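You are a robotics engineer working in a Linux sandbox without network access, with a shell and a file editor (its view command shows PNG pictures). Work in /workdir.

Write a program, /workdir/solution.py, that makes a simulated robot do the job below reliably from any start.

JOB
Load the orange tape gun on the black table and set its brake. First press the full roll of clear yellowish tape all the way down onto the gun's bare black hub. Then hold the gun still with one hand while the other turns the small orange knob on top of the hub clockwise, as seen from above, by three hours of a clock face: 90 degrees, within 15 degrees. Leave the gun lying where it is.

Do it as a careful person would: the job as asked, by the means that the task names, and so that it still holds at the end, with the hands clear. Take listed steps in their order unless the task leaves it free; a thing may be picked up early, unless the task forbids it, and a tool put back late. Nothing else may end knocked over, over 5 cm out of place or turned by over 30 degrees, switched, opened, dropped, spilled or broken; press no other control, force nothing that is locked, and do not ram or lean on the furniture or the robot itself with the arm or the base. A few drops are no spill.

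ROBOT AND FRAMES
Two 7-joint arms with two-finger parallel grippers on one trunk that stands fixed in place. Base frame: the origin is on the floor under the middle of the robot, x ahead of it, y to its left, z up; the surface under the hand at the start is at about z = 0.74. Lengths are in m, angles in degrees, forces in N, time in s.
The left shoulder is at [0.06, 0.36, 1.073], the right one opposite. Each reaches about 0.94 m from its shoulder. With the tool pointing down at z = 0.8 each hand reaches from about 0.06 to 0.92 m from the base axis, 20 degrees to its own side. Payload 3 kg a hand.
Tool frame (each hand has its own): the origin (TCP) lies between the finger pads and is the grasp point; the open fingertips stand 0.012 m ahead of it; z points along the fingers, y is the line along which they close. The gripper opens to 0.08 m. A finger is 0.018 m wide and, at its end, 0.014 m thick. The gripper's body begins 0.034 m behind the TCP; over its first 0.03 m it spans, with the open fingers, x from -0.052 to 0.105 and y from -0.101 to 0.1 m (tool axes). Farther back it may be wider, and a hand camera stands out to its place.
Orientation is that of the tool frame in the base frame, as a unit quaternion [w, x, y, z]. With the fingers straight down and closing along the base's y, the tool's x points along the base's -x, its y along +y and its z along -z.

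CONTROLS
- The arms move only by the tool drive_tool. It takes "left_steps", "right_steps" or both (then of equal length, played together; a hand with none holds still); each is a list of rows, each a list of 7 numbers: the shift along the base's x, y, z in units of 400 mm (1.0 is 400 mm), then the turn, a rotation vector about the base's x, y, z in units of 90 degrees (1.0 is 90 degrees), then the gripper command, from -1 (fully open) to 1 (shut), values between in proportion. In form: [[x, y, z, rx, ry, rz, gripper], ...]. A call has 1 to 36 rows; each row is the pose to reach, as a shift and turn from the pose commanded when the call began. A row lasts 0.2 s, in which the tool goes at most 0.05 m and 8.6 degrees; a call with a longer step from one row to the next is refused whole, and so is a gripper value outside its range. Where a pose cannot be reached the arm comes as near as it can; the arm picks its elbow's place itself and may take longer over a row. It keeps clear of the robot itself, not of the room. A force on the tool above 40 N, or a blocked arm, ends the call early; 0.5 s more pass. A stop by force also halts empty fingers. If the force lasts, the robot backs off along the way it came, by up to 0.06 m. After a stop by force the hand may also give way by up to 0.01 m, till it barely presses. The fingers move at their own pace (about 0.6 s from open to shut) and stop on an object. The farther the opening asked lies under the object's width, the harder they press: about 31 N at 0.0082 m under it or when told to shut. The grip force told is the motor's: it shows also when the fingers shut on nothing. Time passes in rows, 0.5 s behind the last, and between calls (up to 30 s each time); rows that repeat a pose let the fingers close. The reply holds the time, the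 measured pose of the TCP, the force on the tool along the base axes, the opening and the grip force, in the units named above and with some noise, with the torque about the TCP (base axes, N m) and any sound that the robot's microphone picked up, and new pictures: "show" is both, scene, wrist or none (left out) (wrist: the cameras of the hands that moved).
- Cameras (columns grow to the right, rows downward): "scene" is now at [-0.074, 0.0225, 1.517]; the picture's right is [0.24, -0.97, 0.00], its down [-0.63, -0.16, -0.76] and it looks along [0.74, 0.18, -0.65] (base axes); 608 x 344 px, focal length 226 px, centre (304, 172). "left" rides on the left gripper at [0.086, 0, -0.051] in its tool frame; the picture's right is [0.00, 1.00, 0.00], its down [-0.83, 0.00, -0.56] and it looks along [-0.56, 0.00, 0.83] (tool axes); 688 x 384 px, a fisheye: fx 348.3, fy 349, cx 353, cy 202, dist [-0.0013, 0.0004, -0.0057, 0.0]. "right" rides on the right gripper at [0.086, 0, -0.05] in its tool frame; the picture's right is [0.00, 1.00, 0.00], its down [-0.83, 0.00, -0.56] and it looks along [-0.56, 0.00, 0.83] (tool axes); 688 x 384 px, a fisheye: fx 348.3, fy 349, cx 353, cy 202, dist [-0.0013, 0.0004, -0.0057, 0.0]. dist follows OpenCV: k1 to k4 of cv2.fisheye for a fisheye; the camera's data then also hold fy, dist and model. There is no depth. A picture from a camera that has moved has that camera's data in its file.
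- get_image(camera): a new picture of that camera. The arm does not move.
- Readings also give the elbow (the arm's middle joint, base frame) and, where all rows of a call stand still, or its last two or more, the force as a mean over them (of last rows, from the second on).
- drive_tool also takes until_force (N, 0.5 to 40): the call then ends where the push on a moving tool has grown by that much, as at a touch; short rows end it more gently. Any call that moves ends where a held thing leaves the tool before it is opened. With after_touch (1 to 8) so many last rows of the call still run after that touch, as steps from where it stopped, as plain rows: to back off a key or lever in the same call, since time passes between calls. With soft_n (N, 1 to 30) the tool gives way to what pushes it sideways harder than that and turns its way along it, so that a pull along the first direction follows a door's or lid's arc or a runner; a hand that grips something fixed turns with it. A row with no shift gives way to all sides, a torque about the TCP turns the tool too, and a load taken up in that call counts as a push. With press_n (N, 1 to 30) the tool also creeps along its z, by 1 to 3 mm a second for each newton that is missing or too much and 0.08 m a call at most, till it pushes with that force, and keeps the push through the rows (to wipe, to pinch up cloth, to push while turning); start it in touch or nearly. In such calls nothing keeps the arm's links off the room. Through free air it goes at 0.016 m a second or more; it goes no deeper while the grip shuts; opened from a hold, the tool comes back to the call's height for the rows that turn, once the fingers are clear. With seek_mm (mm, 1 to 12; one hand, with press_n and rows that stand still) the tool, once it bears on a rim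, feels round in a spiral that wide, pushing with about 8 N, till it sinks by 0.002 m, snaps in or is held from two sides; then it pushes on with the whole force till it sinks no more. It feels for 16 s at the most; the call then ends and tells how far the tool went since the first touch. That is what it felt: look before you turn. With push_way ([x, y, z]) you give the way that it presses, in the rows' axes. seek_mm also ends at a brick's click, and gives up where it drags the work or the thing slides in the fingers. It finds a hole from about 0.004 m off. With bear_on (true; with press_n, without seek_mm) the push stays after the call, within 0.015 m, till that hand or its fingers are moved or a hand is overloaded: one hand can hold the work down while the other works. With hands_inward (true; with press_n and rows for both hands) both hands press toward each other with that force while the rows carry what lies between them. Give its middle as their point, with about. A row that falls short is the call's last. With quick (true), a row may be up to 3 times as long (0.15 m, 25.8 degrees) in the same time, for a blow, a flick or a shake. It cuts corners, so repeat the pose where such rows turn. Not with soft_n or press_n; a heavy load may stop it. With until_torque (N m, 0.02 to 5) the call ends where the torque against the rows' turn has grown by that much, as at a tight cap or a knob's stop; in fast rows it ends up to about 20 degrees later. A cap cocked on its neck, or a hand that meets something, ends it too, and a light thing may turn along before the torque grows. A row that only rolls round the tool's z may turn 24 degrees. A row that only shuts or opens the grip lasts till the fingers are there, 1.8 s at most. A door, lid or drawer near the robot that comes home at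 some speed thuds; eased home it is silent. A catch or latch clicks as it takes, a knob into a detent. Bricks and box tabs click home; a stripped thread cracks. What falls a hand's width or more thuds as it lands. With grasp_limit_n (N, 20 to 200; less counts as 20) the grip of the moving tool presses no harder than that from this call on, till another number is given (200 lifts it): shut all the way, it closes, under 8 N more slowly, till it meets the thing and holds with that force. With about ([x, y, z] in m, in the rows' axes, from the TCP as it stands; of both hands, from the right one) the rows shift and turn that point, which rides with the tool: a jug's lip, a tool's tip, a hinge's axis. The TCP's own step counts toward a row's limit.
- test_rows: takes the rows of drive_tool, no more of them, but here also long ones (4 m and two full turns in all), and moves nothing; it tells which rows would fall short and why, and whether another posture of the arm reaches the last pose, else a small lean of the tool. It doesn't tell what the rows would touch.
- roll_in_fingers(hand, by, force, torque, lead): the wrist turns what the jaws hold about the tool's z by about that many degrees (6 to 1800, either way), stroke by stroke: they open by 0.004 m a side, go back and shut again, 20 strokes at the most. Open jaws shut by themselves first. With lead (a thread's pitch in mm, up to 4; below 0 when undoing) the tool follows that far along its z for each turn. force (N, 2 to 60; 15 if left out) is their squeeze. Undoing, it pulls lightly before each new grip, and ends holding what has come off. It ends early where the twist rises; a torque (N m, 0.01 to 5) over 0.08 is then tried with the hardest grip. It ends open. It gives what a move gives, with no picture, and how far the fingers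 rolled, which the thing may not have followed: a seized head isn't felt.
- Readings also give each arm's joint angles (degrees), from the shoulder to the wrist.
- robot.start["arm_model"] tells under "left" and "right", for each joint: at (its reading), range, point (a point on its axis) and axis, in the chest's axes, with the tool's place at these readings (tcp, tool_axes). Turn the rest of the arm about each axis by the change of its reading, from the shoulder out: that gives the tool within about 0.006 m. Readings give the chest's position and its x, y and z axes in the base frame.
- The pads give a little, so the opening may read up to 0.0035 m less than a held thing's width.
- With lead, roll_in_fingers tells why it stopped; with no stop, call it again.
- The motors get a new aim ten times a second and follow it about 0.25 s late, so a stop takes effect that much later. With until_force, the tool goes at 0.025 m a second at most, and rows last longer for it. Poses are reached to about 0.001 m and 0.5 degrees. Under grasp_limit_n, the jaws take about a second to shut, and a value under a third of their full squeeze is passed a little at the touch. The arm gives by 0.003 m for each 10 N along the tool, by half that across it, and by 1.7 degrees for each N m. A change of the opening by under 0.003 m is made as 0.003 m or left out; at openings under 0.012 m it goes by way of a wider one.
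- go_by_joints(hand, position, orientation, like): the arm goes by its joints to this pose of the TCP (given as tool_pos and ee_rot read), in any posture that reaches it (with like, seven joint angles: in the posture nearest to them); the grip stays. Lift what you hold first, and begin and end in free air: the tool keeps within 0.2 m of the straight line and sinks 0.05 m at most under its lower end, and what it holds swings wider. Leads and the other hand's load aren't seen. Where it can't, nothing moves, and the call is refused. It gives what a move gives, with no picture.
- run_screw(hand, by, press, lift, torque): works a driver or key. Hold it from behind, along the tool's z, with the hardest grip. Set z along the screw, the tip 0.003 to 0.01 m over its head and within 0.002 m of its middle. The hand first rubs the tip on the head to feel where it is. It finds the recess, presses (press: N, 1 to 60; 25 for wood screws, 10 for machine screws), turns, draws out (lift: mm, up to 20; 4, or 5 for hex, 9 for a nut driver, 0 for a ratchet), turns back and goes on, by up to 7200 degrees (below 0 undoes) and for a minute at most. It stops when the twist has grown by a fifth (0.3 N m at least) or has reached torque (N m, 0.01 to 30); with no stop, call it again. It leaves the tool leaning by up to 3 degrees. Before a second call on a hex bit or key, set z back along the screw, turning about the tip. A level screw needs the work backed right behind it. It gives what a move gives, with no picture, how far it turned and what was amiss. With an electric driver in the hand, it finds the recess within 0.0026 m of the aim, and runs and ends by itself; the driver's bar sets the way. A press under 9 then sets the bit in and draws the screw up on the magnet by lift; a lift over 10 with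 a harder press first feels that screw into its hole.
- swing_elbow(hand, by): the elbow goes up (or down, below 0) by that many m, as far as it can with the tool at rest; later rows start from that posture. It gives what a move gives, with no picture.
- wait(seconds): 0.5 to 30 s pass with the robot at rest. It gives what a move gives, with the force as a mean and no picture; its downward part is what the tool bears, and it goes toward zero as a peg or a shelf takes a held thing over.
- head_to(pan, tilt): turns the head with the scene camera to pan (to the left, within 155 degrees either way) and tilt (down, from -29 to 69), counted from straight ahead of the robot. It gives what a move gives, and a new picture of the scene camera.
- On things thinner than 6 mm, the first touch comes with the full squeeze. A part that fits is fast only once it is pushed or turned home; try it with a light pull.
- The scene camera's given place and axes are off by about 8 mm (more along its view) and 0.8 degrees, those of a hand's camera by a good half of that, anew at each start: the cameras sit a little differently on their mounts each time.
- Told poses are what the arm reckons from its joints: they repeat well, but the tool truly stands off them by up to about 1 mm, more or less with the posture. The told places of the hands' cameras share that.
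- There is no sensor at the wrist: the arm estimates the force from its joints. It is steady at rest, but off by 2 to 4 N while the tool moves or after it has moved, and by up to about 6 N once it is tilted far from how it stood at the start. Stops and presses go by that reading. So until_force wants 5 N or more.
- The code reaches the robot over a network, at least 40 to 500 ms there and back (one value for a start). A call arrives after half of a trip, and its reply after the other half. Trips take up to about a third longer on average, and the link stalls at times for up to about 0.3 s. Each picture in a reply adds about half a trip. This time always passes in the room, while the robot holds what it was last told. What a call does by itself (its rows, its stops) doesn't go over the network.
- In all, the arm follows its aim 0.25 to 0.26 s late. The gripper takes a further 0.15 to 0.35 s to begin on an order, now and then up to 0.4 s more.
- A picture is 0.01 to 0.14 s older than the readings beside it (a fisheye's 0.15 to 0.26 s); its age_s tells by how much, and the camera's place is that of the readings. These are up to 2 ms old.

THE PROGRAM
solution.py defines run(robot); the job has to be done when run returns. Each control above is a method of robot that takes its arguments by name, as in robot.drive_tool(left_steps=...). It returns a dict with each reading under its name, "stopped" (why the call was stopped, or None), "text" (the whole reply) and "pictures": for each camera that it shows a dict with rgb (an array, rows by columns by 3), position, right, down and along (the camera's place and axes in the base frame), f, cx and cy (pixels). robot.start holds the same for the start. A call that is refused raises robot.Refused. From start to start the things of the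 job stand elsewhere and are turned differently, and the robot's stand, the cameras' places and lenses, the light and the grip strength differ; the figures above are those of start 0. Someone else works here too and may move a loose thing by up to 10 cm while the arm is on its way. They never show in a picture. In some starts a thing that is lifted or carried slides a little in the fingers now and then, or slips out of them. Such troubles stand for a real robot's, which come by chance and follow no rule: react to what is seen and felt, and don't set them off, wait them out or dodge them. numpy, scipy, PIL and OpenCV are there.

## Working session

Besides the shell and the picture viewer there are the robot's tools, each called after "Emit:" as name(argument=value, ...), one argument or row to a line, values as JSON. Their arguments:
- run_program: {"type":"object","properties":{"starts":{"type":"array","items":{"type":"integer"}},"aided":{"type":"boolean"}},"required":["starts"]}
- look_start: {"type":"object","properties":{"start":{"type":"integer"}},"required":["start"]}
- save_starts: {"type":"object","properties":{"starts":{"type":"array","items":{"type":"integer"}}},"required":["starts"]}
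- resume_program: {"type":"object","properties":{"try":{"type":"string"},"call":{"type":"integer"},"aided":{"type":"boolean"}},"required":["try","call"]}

Start 0 reads:
time: 0.0
left_tool_pos: [0.6155, 0.2696, 1.148]
left_ee_rot: [0.0, 0.001, 1.0, 0.0]
left_wrist_force: [0.0, 0.0, 0.0]
left_moment: [0.0, 0.0, 0.0]
left_width: 0.08
left_grip_force: 0.1
left_joint angles: [4.6, 0.2, 4.6, 106.8, 0.0, 73.0, 9.1]
left_elbow: [0.143, 0.3468, 1.3889]
right_tool_pos: [0.5872, -0.1552, 1.1191]
right_ee_rot: [0.0, 0.001, 1.0, 0.0]
right_wrist_force: [0.0, 0.0, 0.0]
right_moment: [0.0, 0.0, 0.0]
right_width: 0.08
right_grip_force: 0.1
right_joint angles: [17.3, 1.3, 3.9, 109.7, -0.1, 69.0, 21.4]
right_elbow: [0.144, -0.3279, 1.3869]
chest position: [0.0001, -0.0, 1.0731]
chest axes: [[1.0, -0.0002, 0.0], [0.0002, 1.0, 0.0], [0.0, 0.0, 1.0]]
head pan, tilt: [14.0, 40.4]
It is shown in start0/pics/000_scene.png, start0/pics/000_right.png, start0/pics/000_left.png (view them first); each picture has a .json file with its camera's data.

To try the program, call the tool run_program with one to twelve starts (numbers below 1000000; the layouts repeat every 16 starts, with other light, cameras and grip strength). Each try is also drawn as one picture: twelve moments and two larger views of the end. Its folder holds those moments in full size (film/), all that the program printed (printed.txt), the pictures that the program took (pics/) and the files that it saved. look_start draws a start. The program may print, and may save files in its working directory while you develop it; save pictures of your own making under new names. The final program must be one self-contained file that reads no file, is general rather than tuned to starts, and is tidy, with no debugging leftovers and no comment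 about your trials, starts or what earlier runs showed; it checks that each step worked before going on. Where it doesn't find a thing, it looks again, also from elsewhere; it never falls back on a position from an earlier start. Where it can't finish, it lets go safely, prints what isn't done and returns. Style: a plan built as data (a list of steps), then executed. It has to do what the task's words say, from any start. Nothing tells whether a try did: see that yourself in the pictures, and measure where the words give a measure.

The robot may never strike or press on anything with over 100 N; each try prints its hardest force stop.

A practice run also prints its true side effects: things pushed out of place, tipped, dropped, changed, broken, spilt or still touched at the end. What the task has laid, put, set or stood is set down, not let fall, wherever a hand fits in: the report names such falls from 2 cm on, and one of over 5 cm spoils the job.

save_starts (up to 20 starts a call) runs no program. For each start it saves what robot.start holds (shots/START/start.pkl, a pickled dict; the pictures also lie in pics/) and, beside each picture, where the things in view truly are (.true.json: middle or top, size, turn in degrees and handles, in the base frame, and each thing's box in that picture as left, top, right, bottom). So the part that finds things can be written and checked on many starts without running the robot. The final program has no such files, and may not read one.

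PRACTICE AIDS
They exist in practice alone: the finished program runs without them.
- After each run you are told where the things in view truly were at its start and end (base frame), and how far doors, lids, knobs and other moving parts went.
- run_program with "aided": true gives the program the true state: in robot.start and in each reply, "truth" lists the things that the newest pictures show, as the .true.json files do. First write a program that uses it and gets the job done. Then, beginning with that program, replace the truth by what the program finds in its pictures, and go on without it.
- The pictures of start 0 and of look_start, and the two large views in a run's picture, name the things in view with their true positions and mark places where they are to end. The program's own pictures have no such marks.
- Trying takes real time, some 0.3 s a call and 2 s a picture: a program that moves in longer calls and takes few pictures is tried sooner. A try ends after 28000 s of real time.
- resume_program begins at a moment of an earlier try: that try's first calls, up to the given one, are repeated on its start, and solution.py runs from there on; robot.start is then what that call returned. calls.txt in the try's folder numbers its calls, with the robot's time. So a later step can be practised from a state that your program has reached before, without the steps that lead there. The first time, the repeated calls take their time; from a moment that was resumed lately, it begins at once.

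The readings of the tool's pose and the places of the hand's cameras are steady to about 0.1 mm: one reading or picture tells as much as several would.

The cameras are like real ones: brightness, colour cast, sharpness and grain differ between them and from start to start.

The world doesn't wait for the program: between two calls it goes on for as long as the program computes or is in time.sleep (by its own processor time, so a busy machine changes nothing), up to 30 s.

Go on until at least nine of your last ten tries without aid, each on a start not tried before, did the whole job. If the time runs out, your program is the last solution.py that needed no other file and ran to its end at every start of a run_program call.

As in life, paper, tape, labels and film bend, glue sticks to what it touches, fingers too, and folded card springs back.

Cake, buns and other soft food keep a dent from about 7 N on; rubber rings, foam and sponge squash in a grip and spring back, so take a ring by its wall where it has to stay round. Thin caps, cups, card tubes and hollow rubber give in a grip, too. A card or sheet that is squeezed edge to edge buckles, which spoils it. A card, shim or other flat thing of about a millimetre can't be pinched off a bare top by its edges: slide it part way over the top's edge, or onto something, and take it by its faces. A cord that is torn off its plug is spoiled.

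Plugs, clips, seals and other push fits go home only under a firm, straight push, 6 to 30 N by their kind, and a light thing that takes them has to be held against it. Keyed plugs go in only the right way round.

```bash
cd /workdir; ls -laR . | head -50; cat start0/pics/*.json
```

```text
.:
total 16
drwxr-xr-x  4 agent agent 4096 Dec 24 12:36 .
drwxr-xr-x 22 root  root  4096 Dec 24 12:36 ..
drwxr-xr-x  2 agent agent 4096 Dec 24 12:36 pics
drwxr-xr-x  3 agent agent 4096 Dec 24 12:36 start0

./pics:
total 8
drwxr-xr-x 2 agent agent 4096 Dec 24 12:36 .
drwxr-xr-x 4 agent agent 4096 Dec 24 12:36 ..

./start0:
total 12
drwxr-xr-x 3 agent agent 4096 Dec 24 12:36 .
drwxr-xr-x 4 agent agent 4096 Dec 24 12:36 ..
drwxr-xr-x 2 agent agent 4096 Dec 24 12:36 pics

./start0/pics:
total 976
drwxr-xr-x 2 agent agent   4096 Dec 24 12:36 .
drwxr-xr-x 3 agent agent   4096 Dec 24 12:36 ..
-rw-r--r-- 1 agent agent    269 Jan  1  1970 000_left.json
-rw-r--r-- 1 agent agent 343096 Jan  1  1970 000_left.png
-rw-r--r-- 1 agent agent    269 Jan  1  1970 000_right.json
-rw-r--r-- 1 agent agent 307372 Jan  1  1970 000_right.png
-rw-r--r-- 1 agent agent    195 Jan  1  1970 000_scene.json
-rw-r--r-- 1 agent agent 320934 Jan  1  1970 000_scene.png
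{"position": [0.5307, 0.27, 1.1985], "right": [0.0004, 1.0, -0.0002], "down": [0.8272, -0.0003, 0.5618], "along": [0.5618, -0.0003, -0.8272], "f": 348.3, "cx": 353.0, "cy": 202.0, "fy": 349.0, "dist": [-0.0013, 0.0004, -0.0057, 0.0], "model": "fisheye", "age_s": 0.185}{"position": [0.5007, -0.1545, 1.1697], "right": [0.0009, 1.0, 0.0002], "down": [0.827, -0.0009, 0.5621], "along": [0.5621, -0.0004, -0.827], "f": 348.3, "cx": 353.0, "cy": 202.0, "fy": 349.0, "dist": [-0.0013, 0.0004, -0.0057, 0.0], "model": "fisheye", "age_s": 0.206}{"position": [-0.074, 0.0225, 1.517], "right": [0.2422, -0.9702, 0.0], "down": [-0.6283, -0.1568, -0.762], "along": [0.7393, 0.1845, -0.6476], "f": 225.7, "cx": 304.0, "cy": 172.0, "age_s": 0.03}
```

View /workdir/start0/pics/000_scene.png

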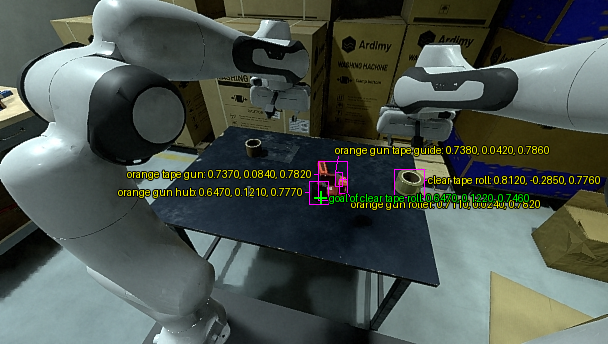

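View /workdir/start0/pics/000_right.png

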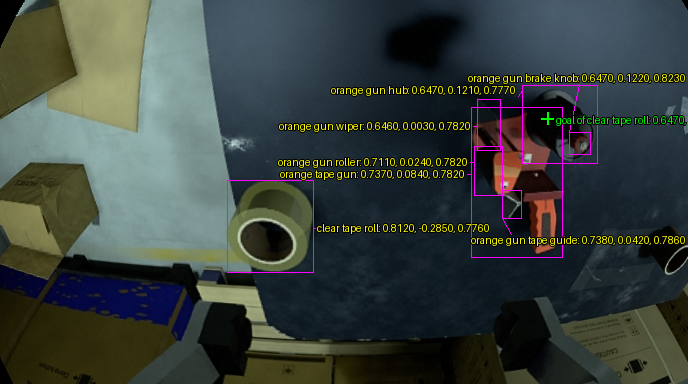

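View /workdir/start0/pics/000_left.png

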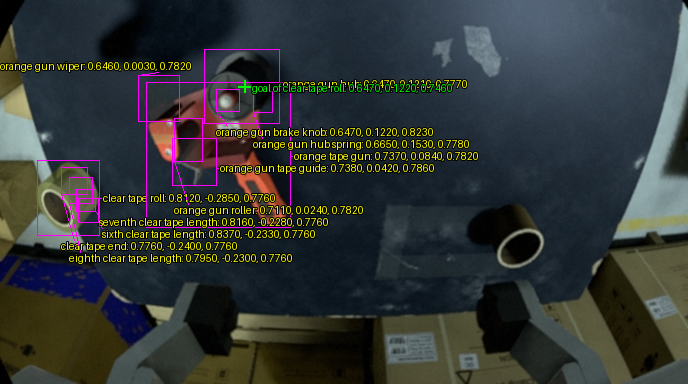

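Emit:
save_starts(
  starts=[0,1,2,3,4,5,6,7,8,9,10,11,12,13,14,15],
)

```text
shots/0: start.pkl, pics/000_scene.true.json, pics/000_right.true.json, pics/000_left.true.json
shots/1: start.pkl, pics/000_scene.true.json, pics/000_right.true.json, pics/000_left.true.json
shots/2: start.pkl, pics/000_scene.true.json, pics/000_right.true.json, pics/000_left.true.json
shots/3: start.pkl, pics/000_scene.true.json, pics/000_right.true.json, pics/000_left.true.json
shots/4: start.pkl, pics/000_scene.true.json, pics/000_right.true.json, pics/000_left.true.json
shots/5: start.pkl, pics/000_scene.true.json, pics/000_right.true.json, pics/000_left.true.json
shots/6: start.pkl, pics/000_scene.true.json, pics/000_right.true.json, pics/000_left.true.json
shots/7: start.pkl, pics/000_scene.true.json, pics/000_right.true.json, pics/000_left.true.json
shots/8: start.pkl, pics/000_scene.true.json, pics/000_right.true.json, pics/000_left.true.json
shots/9: start.pkl, pics/000_scene.true.json, pics/000_right.true.json, pics/000_left.true.json
shots/10: start.pkl, pics/000_scene.true.json, pics/000_right.true.json, pics/000_left.true.json
shots/11: start.pkl, pics/000_scene.true.json, pics/000_right.true.json, pics/000_left.true.json
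shots/12: start.pkl, pics/000_scene.true.json, pics/000_right.true.json, pics/000_left.true.json
shots/13: start.pkl, pics/000_scene.true.json, pics/000_right.true.json, pics/000_left.true.json
shots/14: start.pkl, pics/000_scene.true.json, pics/000_right.true.json, pics/000_left.true.json
shots/15: start.pkl, pics/000_scene.true.json, pics/000_right.true.json, pics/000_left.true.json
```

```bash
cd /workdir; ls -R shots/0; cat shots/0/pics/000_left.true.json; echo; cat shots/0/pics/000_right.true.json; echo; cat shots/0/pics/000_scene.true.json; python3 -c "
import pickle,pprint
d=pickle.load(open('shots/0/start.pkl','rb'))
for k,v in d.items():
    if k=='pictures':
        for c,p in v.items(): print(c,{a:(b if a!='rgb' else b.shape) for a,b in p.items()})
    else: print(k,':',v)
"; nproc; free -g; python3 -c "import cv2,scipy,numpy;print(cv2.__version__,scipy.__version__,numpy.__version__)"; pip list 2>/dev/null
```

```text
shots/0:
pics
start.pkl

shots/0/pics:
000_left.json
000_left.png
000_left.true.json
000_right.json
000_right.png
000_right.true.json
000_scene.json
000_scene.png
000_scene.true.json
{"time_s": 0.0, "things": [{"name": "clear tape roll", "centre": [0.812, -0.285, 0.776], "size": [0.116, 0.116, 0.072], "yaw": -54.0, "tilt": 0, "foot_top_z": [0.74, 0.812], "box": [37, 160, 99, 235]}, {"name": "orange tape gun hub", "top": [0.647, 0.122, 0.746], "size": [0.122, 0.122], "yaw": -90.0}, {"name": "orange tape gun", "centre": [0.737, 0.084, 0.782], "size": [0.164, 0.241, 0.084], "yaw": -90.0, "tilt": 0, "foot_top_z": [0.74, 0.825], "box": [146, 82, 290, 227]}, {"name": "orange gun brake knob", "centre": [0.647, 0.122, 0.823], "handles": [[0.647, 0.122, 0.824]], "moves": "turns", "axis": [0.0, 0.0, -1.0], "pivot": [0.647, 0.122, 0.74], "now": 0.0, "shut_open":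 [0.0, 180.0], "box": [216, 89, 239, 111]}, {"name": "orange gun wiper", "centre": [0.646, 0.003, 0.782], "moves": "turns", "axis": [0.0, 0.0, -1.0], "pivot": [0.667, 0.008, 0.78], "now": 0.0, "shut_open": [-20.0, 50.0], "box": [138, 75, 179, 121]}, {"name": "orange gun hub spring", "centre": [0.665, 0.153, 0.778], "moves": "slides", "axis": [-0.5, -0.87, 0.0], "now": -0.0, "shut_open": [0.0, 0.004], "box": [253, 91, 272, 112]}, {"name": "orange gun hub", "centre": [0.647, 0.121, 0.777], "moves": "turns", "axis": [0.0, 0.0, 1.0], "pivot": [0.647, 0.122, 0.74], "now": -0.0, "shut_open": [0.0, 360.0], "box": [204, 49, 279, 123]}, {"name": "clear tape end", "centre": [0.776, -0.24, 0.776], "handles": [[0.772, -0.242, 0.79]], "moves": "turns", "axis": [0.0, 0.0, -1.0], "pivot": [0.785, -0.234, 0.776], "now": 0.0, "shut_open": [0.0, 140.0], "box": [61, 167, 87, 194]}, {"name": "orange gun roller", "centre": [0.711, 0.024, 0.782], "moves": "turns", "axis": [0.0, 0.0, 1.0], "pivot": [0.711, 0.024, 0.74], "now": -0.0, "shut_open": [0.0, 360.0], "box": [174, 118, 202, 161]}, {"name": "eighth clear tape length", "centre": [0.795, -0.23, 0.776], "moves": "turns", "axis": [0.0, 0.0, -1.0], "pivot": [0.806, -0.227, 0.776], "now": 0.0, "shut_open": [0.0, 140.0], "box": [69, 177, 92, 203]}, {"name": "orange gun tape guide", "centre": [0.738, 0.042, 0.786], "handles": [[0.761, 0.049, 0.808]], "moves": "turns", "axis": [0.0, 0.0, 1.0], "pivot": [0.744, 0.057, 0.78], "now": -0.2, "shut_open": [0.0, 38.0], "box": [172, 138, 216, 185]}, {"name": "seventh clear tape length", "centre": [0.816, -0.228, 0.776], "moves": "turns", "axis": [0.0, 0.0, -1.0], "pivot": [0.827, -0.229, 0.776], "now": 0.0, "shut_open": [0.0, 140.0], "box": [76, 189, 95, 211]}, {"name": "sixth clear tape length", "centre":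 [0.837, -0.233, 0.776], "moves": "turns", "axis": [0.0, 0.0, -1.0], "pivot": [0.847, -0.238, 0.776], "now": 0.0, "shut_open": [0.0, 140.0], "box": [78, 198, 98, 222]}]}
{"time_s": 0.0, "things": [{"name": "clear tape roll", "centre": [0.812, -0.285, 0.776], "size": [0.116, 0.116, 0.072], "yaw": -54.0, "tilt": 0, "foot_top_z": [0.74, 0.812], "box": [227, 180, 313, 272]}, {"name": "orange tape gun hub", "top": [0.647, 0.122, 0.746], "size": [0.122, 0.122], "yaw": -90.0}, {"name": "orange tape gun", "centre": [0.737, 0.084, 0.782], "size": [0.164, 0.241, 0.084], "yaw": -90.0, "tilt": 0, "foot_top_z": [0.74, 0.825], "box": [471, 107, 562, 257]}, {"name": "orange gun brake knob", "centre": [0.647, 0.122, 0.823], "handles": [[0.647, 0.122, 0.824]], "moves": "turns", "axis": [0.0, 0.0, -1.0], "pivot": [0.647, 0.122, 0.74], "now": 0.0, "shut_open": [0.0, 180.0], "box": [569, 132, 590, 154]}, {"name": "orange gun wiper", "centre": [0.646, 0.003, 0.782], "moves": "turns", "axis": [0.0, 0.0, -1.0], "pivot": [0.667, 0.008, 0.78], "now": 0.0, "shut_open": [-20.0, 50.0], "box": [477, 99, 500, 150]}, {"name": "orange gun hub spring", "centre": [0.665, 0.153, 0.778], "moves": "slides", "axis": [-0.5, -0.87, 0.0], "now": -0.0, "shut_open": [0.0, 0.004]}, {"name": "orange gun hub", "centre": [0.647, 0.121, 0.777], "moves": "turns", "axis": [0.0, 0.0, 1.0], "pivot": [0.647, 0.122, 0.74], "now": -0.0, "shut_open": [0.0, 360.0], "box": [522, 85, 597, 163]}, {"name": "clear tape end", "centre": [0.776, -0.24, 0.776], "handles": [[0.772, -0.242, 0.79]], "moves": "turns", "axis": [0.0, 0.0, -1.0], "pivot": [0.785, -0.234, 0.776], "now": 0.0, "shut_open": [0.0, 140.0]}, {"name": "orange gun roller", "centre": [0.711, 0.024, 0.782], "moves": "turns", "axis": [0.0, 0.0, 1.0], "pivot": [0.711, 0.024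, 0.74], "now": -0.0, "shut_open": [0.0, 360.0], "box": [474, 146, 502, 195]}, {"name": "eighth clear tape length", "centre": [0.795, -0.23, 0.776], "moves": "turns", "axis": [0.0, 0.0, -1.0], "pivot": [0.806, -0.227, 0.776], "now": 0.0, "shut_open": [0.0, 140.0]}, {"name": "orange gun tape guide", "centre": [0.738, 0.042, 0.786], "handles": [[0.761, 0.049, 0.808]], "moves": "turns", "axis": [0.0, 0.0, 1.0], "pivot": [0.744, 0.057, 0.78], "now": -0.2, "shut_open": [0.0, 38.0], "box": [502, 190, 521, 218]}, {"name": "seventh clear tape length", "centre": [0.816, -0.228, 0.776], "moves": "turns", "axis": [0.0, 0.0, -1.0], "pivot": [0.827, -0.229, 0.776], "now": 0.0, "shut_open": [0.0, 140.0]}, {"name": "sixth clear tape length", "centre": [0.837, -0.233, 0.776], "moves": "turns", "axis": [0.0, 0.0, -1.0], "pivot": [0.847, -0.238, 0.776], "now": 0.0, "shut_open": [0.0, 140.0]}]}
{"time_s": 0.0, "things": [{"name": "clear tape roll", "centre": [0.812, -0.285, 0.776], "size": [0.116, 0.116, 0.072], "yaw": -54.0, "tilt": 0, "foot_top_z": [0.74, 0.812], "box": [394, 169, 424, 197]}, {"name": "orange tape gun hub", "top": [0.647, 0.122, 0.746], "size": [0.122, 0.122], "yaw": -90.0}, {"name": "orange tape gun", "centre": [0.737, 0.084, 0.782], "size": [0.164, 0.241, 0.084], "yaw": -90.0, "tilt": 0, "foot_top_z": [0.74, 0.825], "box": [318, 161, 347, 200]}, {"name": "orange gun brake knob", "centre": [0.647, 0.122, 0.823], "handles": [[0.647, 0.122, 0.824]], "moves": "turns", "axis": [0.0, 0.0, -1.0], "pivot": [0.647, 0.122, 0.74], "now": 0.0, "shut_open": [0.0, 180.0]}, {"name": "orange gun wiper", "centre": [0.646, 0.003, 0.782], "moves": "turns", "axis": [0.0, 0.0, -1.0], "pivot": [0.667, 0.008, 0.78], "now": 0.0, "shut_open": [-20.0, 50.0]}, {"name": "orange gun hub spring", "centre":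 [0.665, 0.153, 0.778], "moves": "slides", "axis": [-0.5, -0.87, 0.0], "now": -0.0, "shut_open": [0.0, 0.004]}, {"name": "orange gun hub", "centre": [0.647, 0.121, 0.777], "moves": "turns", "axis": [0.0, 0.0, 1.0], "pivot": [0.647, 0.122, 0.74], "now": -0.0, "shut_open": [0.0, 360.0], "box": [309, 181, 328, 204]}, {"name": "clear tape end", "centre": [0.776, -0.24, 0.776], "handles": [[0.772, -0.242, 0.79]], "moves": "turns", "axis": [0.0, 0.0, -1.0], "pivot": [0.785, -0.234, 0.776], "now": 0.0, "shut_open": [0.0, 140.0]}, {"name": "orange gun roller", "centre": [0.711, 0.024, 0.782], "moves": "turns", "axis": [0.0, 0.0, 1.0], "pivot": [0.711, 0.024, 0.74], "now": -0.0, "shut_open": [0.0, 360.0], "box": [339, 179, 347, 193]}, {"name": "eighth clear tape length", "centre": [0.795, -0.23, 0.776], "moves": "turns", "axis": [0.0, 0.0, -1.0], "pivot": [0.806, -0.227, 0.776], "now": 0.0, "shut_open": [0.0, 140.0]}, {"name": "orange gun tape guide", "centre": [0.738, 0.042, 0.786], "handles": [[0.761, 0.049, 0.808]], "moves": "turns", "axis": [0.0, 0.0, 1.0], "pivot": [0.744, 0.057, 0.78], "now": -0.2, "shut_open": [0.0, 38.0], "box": [335, 172, 342, 186]}, {"name": "seventh clear tape length", "centre": [0.816, -0.228, 0.776], "moves": "turns", "axis": [0.0, 0.0, -1.0], "pivot": [0.827, -0.229, 0.776], "now": 0.0, "shut_open": [0.0, 140.0]}, {"name": "sixth clear tape length", "centre": [0.837, -0.233, 0.776], "moves": "turns", "axis": [0.0, 0.0, -1.0], "pivot": [0.847, -0.238, 0.776], "now": 0.0, "shut_open": [0.0, 140.0]}]}stopped : None
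text : time: 0.0
left_tool_pos: [0.6155, 0.2696, 1.148]
left_ee_rot: [0.0, 0.001, 1.0, 0.0]
left_wrist_force: [0.0, 0.0, 0.0]
left_moment: [0.0, 0.0, 0.0]
left_width: 0.08
left_grip_force: 0.1
left_joint angles: [4.6, 0.2, 4.6, 106.8, 0.0, 73.0, 9.1]
left_elbow: [0.143, 0.3468, 1.3889]
right_tool_pos: [0.5872, -0.1552, 1.1191]
right_ee_rot: [0.0, 0.001, 1.0, 0.0]
right_wrist_force: [0.0, 0.0, 0.0]
right_moment: [0.0, 0.0, 0.0]
right_width: 0.08
right_grip_force: 0.1
right_joint angles: [17.3, 1.3, 3.9, 109.7, -0.1, 69.0, 21.4]
right_elbow: [0.144, -0.3279, 1.3869]
chest position: [0.0001, -0.0, 1.0731]
chest axes: [[1.0, -0.0002, 0.0], [0.0002, 1.0, 0.0], [0.0, 0.0, 1.0]]
head pan, tilt: [14.0, 40.4]
time : 0.0
left_tool_pos : [0.6155, 0.2696, 1.148]
left_ee_rot : [0.0, 0.001, 1.0, 0.0]
left_wrist_force : [0.0, 0.0, 0.0]
left_moment : [0.0, 0.0, 0.0]
left_width : 0.08
left_grip_force : 0.1
left_joint angles : [4.6, 0.2, 4.6, 106.8, 0.0, 73.0, 9.1]
left_elbow : [0.143, 0.3468, 1.3889]
right_tool_pos : [0.5872, -0.1552, 1.1191]
right_ee_rot : [0.0, 0.001, 1.0, 0.0]
right_wrist_force : [0.0, 0.0, 0.0]
right_moment : [0.0, 0.0, 0.0]
right_width : 0.08
right_grip_force : 0.1
right_joint angles : [17.3, 1.3, 3.9, 109.7, -0.1, 69.0, 21.4]
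right_elbow : [0.144, -0.3279, 1.3869]
chest position : [0.0001, -0.0, 1.0731]
chest axes : [[1.0, -0.0002, 0.0], [0.0002, 1.0, 0.0], [0.0, 0.0, 1.0]]
head pan, tilt : [14.0, 40.4]
scene {'position': array([-0.074 ,  0.0225,  1.517 ]), 'right': array([ 0.2422, -0.9702,  0.    ]), 'down': array([-0.6283, -0.1568, -0.762 ]), 'along': array([ 0.7393,  0.1845, -0.6476]), 'f': 225.7, 'cx': 304.0, 'cy': 172.0, 'age_s': 0.03, 'rgb': (344, 608, 3)}
right {'position': array([ 0.5007, -0.1545,  1.1697]), 'right': array([9.e-04, 1.e+00, 2.e-04]), 'down': array([ 0.827 , -0.0009,  0.5621]), 'along': array([ 5.621e-01, -4.000e-04, -8.270e-01]), 'f': 348.3, 'cx': 353.0, 'cy': 202.0, 'fy': 349.0, 'dist': array([-0.0013,  0.0004, -0.0057,  0.    ]), 'model': 'fisheye', 'age_s': 0.206, 'rgb': (384, 688, 3)}
left {'position': array([0.5307, 0.27  , 1.1985]), 'right': array([ 4.e-04,  1.e+00, -2.e-04]), 'down': array([ 8.272e-01, -3.000e-04,  5.618e-01]), 'along': array([ 5.618e-01, -3.000e-04, -8.272e-01]), 'f': 348.3, 'cx': 353.0, 'cy': 202.0, 'fy': 349.0, 'dist': array([-0.0013,  0.0004, -0.0057,  0.    ]), 'model': 'fisheye', 'age_s': 0.185, 'rgb': (384, 688, 3)}
arm_model : {'left': {'at': [4.6, 0.21, 4.61, 106.83, -0.01, 73.0, 9.12], 'range': [[-164.0, 164.0], [-99.0, 99.0], [-164.0, 164.0], [6.0, 174.0], [-164.0, 164.0], [-33.0, 179.0], [-209.0, 119.0]], 'point': [[0.06, 0.36, 0.0], [0.06, 0.36, 0.0], [0.0612, 0.3599, 0.316], [0.1426, 0.3467, 0.3157], [0.5289, 0.2841, 0.282], [0.5289, 0.2841, 0.282], [0.6156, 0.27, 0.1749]], 'axis': [[0.0, 0.0, -1.0], [0.0802, 0.9968, 0.0], [-0.0037, 0.0003, -1.0], [0.16, 0.9871, -0.0003], [-0.9437, 0.1531, 0.2931], [0.1601, 0.9871, -0.0002], [0.0008, 0.0001, 1.0]], 'slides': [False, False, False, False, False, False, False], 'tcp': [0.6156, 0.27, 0.0749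], 'tool_axes': [[-1.0, 0.0015, 0.0008], [0.0015, 1.0, -0.0001], [-0.0008, -0.0001, -1.0]]}, 'right': {'at': [17.34, 1.31, 3.94, 109.74, -0.07, 68.96, 21.41], 'range': [[-164.0, 164.0], [-99.0, 99.0], [-164.0, 164.0], [6.0, 174.0], [-164.0, 164.0], [-33.0, 179.0], [-209.0, 119.0]], 'point': [[0.06, -0.36, 0.0], [0.06, -0.36, 0.0], [0.0669, -0.3578, 0.3159], [0.1438, -0.3279, 0.314], [0.5053, -0.187, 0.2531], [0.5053, -0.187, 0.2531], [0.5872, -0.155, 0.1461]], 'axis': [[0.0, 0.0, 1.0], [-0.298, 0.9546, 0.0], [0.0218, 0.0068, 0.9997], [-0.3629, 0.9318, 0.0016], [0.8695, 0.3392, -0.3592], [-0.3633, 0.9317, 0.0004], [-0.0003, 0.0003, -1.0]], 'slides': [False, False, False, False, False, False, False], 'tcp': [0.5872, -0.155, 0.0461], 'tool_axes': [[-1.0, 0.0018, 0.0003], [0.0018, 1.0, 0.0003], [-0.0003, 0.0003, -1.0]]}}
2
               total        used        free      shared  buff/cache   available
Mem:               3           0           3           0           0           3
Swap:              0           0           0
4.12.0 1.16.1 2.3.5
```

```bash
cd /workdir; mkdir -p dev; cat > dev/summ.py <<'E'
import json,pickle,sys,numpy as np
for s in range(16):
    T={}
    for c in ['scene','left','right']:
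        for t in json.load(open(f'shots/{s}/pics/000_{c}.true.json'))['things']:
            T.setdefault(t['name'],t)
    d=pickle.load(open(f'shots/{s}/start.pkl','rb'))
    g=lambda n,k: T.get(n,{}).get(k)
    print(s,'roll',g('clear tape roll','centre'),g('clear tape roll','size'),g('clear tape roll','yaw'),'hub',g('orange tape gun hub','top'),g('orange tape gun hub','yaw'),'gun',g('orange tape gun','centre'),g('orange tape gun','size'),'knob',g('orange gun brake knob','centre'),g('orange gun brake knob','now'),g('orange gun brake knob','shut_open'))
    print('    ',d['left_tool_pos'],d['right_tool_pos'],d['head pan, tilt'],d['chest position'], [n for n in T if 'tape length' not in n and 'orange' not in n and 'clear' not in n])
E
python3 dev/summ.py
python3 - <<'E'
from PIL import Image
for k in range(4):
    W=Image.new('RGB',(608+688*2,384*4))
    for i in range(4):
        s=k*4+i
        W.paste(Image.open(f'/workdir/shots/{s}/pics/000_scene.png'),(0,384*i))
        W.paste(Image.open(f'/workdir/shots/{s}/pics/000_right.png'),(608,384*i))
        W.paste(Image.open(f'/workdir/shots/{s}/pics/000_left.png'),(608+688,384*i))
    W.save(f'/workdir/dev/m{k}.png')
E
```

```text
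0 roll [0.812, -0.285, 0.776] [0.116, 0.116, 0.072] -54.0 hub [0.647, 0.122, 0.746] -90.0 gun [0.737, 0.084, 0.782] [0.164, 0.241, 0.084] knob [0.647, 0.122, 0.823] 0.0 [0.0, 180.0]
     [0.6155, 0.2696, 1.148] [0.5872, -0.1552, 1.1191] [14.0, 40.4] [0.0001, -0.0, 1.0731] []
1 roll [0.547, -0.162, 0.776] [0.116, 0.116, 0.072] 98.0 hub [0.597, 0.072, 0.746] -90.0 gun [0.687, 0.034, 0.782] [0.164, 0.241, 0.084] knob [0.597, 0.072, 0.823] 0.0 [0.0, 180.0]
     [0.5749, 0.259, 1.135] [0.5503, -0.2118, 1.0939] [-13.9, 51.0] [-0.0001, 0.0, 1.0731] []
2 roll [0.768, -0.159, 0.776] [0.116, 0.116, 0.072] -103.0 hub [0.597, 0.172, 0.746] -90.0 gun [0.687, 0.134, 0.782] [0.164, 0.241, 0.084] knob [0.597, 0.172, 0.823] 0.0 [0.0, 180.0]
     [0.5922, 0.3184, 1.1515] [0.6293, -0.1777, 1.1495] [4.2, 38.0] [-0.0001, 0.0, 1.073] []
3 roll [0.44, 0.019, 0.776] [0.116, 0.116, 0.072] -109.0 hub [0.647, 0.222, 0.746] -90.0 gun [0.737, 0.184, 0.782] [0.164, 0.241, 0.084] knob [0.647, 0.222, 0.823] 0.0 [0.0, 180.0]
     [0.3947, 0.3329, 1.1756] [0.6167, -0.0165, 1.1561] [17.8, 44.6] [0.0001, -0.0001, 1.0729] []
4 roll [0.482, 0.067, 0.776] [0.116, 0.116, 0.072] 19.0 hub [0.647, 0.172, 0.746] -90.0 gun [0.737, 0.134, 0.782] [0.164, 0.241, 0.084] knob [0.647, 0.172, 0.823] 0.0 [0.0, 180.0]
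     [0.5258, 0.4191, 1.1409] [0.5808, -0.0562, 1.1154] [6.8, 41.3] [0.0001, -0.0001, 1.0731] []
5 roll [0.731, -0.245, 0.776] [0.116, 0.116, 0.072] -60.0 hub [0.597, 0.122, 0.746] -90.0 gun [0.687, 0.084, 0.782] [0.164, 0.241, 0.084] knob [0.597, 0.122, 0.823] 0.0 [0.0, 180.0]
     [0.4968, 0.1973, 1.1364] [0.6423, -0.2172, 1.0963] [-18.5, 50.7] [0.0001, 0.0001, 1.0728] []
6 roll [0.537, -0.214, 0.776] [0.116, 0.116, 0.072] -147.0 hub [0.547, 0.122, 0.746] -90.0 gun [0.637, 0.084, 0.782] [0.164, 0.241, 0.084] knob [0.547, 0.122, 0.823] 0.0 [0.0, 180.0]
     [0.5211, 0.2669, 1.1133] [0.6456, -0.1367, 1.0795] [-9.9, 54.1] [0.0, 0.0002, 1.073] []
7 roll [0.674, -0.091, 0.776] [0.116, 0.116, 0.072] -81.0 hub [0.747, 0.122, 0.746] -90.0 gun [0.837, 0.084, 0.782] [0.164, 0.241, 0.084] knob [0.747, 0.122, 0.823] 0.0 [0.0, 180.0]
     [0.5842, 0.3532, 1.1212] [0.5743, -0.1745, 1.0965] [-18.6, 52.7] [0.0001, 0.0001, 1.0731] []
8 roll [0.497, -0.092, 0.776] [0.116, 0.116, 0.072] 34.0 hub [0.597, 0.172, 0.746] -90.0 gun [0.687, 0.134, 0.782] [0.164, 0.241, 0.084] knob [0.597, 0.172, 0.823] 0.0 [0.0, 180.0]
     [0.4089, 0.3239, 1.1069] [0.543, -0.1599, 1.0885] [-8.3, 57.1] [-0.0001, -0.0001, 1.0728] []
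9 roll [0.471, -0.171, 0.776] [0.116, 0.116, 0.072] 134.0 hub [0.597, 0.072, 0.746] -90.0 gun [0.687, 0.034, 0.782] [0.164, 0.241, 0.084] knob [0.597, 0.072, 0.823] 0.0 [0.0, 180.0]
     [0.6322, 0.2332, 1.175] [0.5489, -0.2141, 1.1367] [12.6, 52.7] [-0.0, 0.0, 1.0732] []
10 roll [0.59, -0.08, 0.776] [0.116, 0.116, 0.072] -156.0 hub [0.597, 0.222, 0.746] -90.0 gun [0.687, 0.184, 0.782] [0.164, 0.241, 0.084] knob [0.597, 0.222, 0.823] 0.0 [0.0, 180.0]
     [0.4667, 0.3718, 1.0986] [0.6118, -0.1055, 1.1128] [-8.0, 49.7] [0.0, 0.0002, 1.0728] []
11 roll [0.57, -0.158, 0.776] [0.116, 0.116, 0.072] -95.0 hub [0.647, 0.072, 0.746] -90.0 gun [0.737, 0.034, 0.782] [0.164, 0.241, 0.084] knob [0.647, 0.072, 0.823] 0.0 [0.0, 180.0]
     [0.5787, 0.2882, 1.1249] [0.5543, -0.1869, 1.076] [-24.8, 58.1] [-0.0, -0.0002, 1.0729] []
12 roll [0.533, -0.171, 0.776] [0.116, 0.116, 0.072] 9.0 hub [0.597, 0.072, 0.746] -90.0 gun [0.687, 0.034, 0.782] [0.164, 0.241, 0.084] knob [0.597, 0.072, 0.823] 0.0 [0.0, 180.0]
     [0.5041, 0.2358, 1.1093] [0.5731, -0.1722, 1.1335] [-26.4, 36.8] [-0.0, -0.0002, 1.073] []
13 roll [0.524, -0.221, 0.776] [0.116, 0.116, 0.072] 164.0 hub [0.697, 0.122, 0.746] -90.0 gun [0.787, 0.084, 0.782] [0.164, 0.241, 0.084] knob [0.697, 0.122, 0.823] 0.0 [0.0, 180.0]
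     [0.5554, 0.2873, 1.0801] [0.4935, -0.1423, 1.0926] [8.7, 36.7] [-0.0001, 0.0, 1.0729] []
14 roll [0.833, -0.32, 0.776] [0.116, 0.116, 0.072] -133.0 hub [0.647, 0.022, 0.746] -90.0 gun [0.737, -0.016, 0.782] [0.164, 0.241, 0.084] knob [0.647, 0.022, 0.823] 0.0 [0.0, 180.0]
     [0.5528, 0.2066, 1.1115] [0.5256, -0.2332, 1.1312] [7.3, 46.3] [-0.0001, 0.0002, 1.073] []
15 roll [0.554, -0.168, 0.776] [0.116, 0.116, 0.072] -115.0 hub [0.647, 0.122, 0.746] -90.0 gun [0.737, 0.084, 0.782] [0.164, 0.241, 0.084] knob [0.647, 0.122, 0.823] 0.0 [0.0, 180.0]
     [0.6296, 0.2813, 1.1668] [0.5022, -0.1191, 1.1496] [-3.9, 36.7] [-0.0, 0.0002, 1.073] []
```

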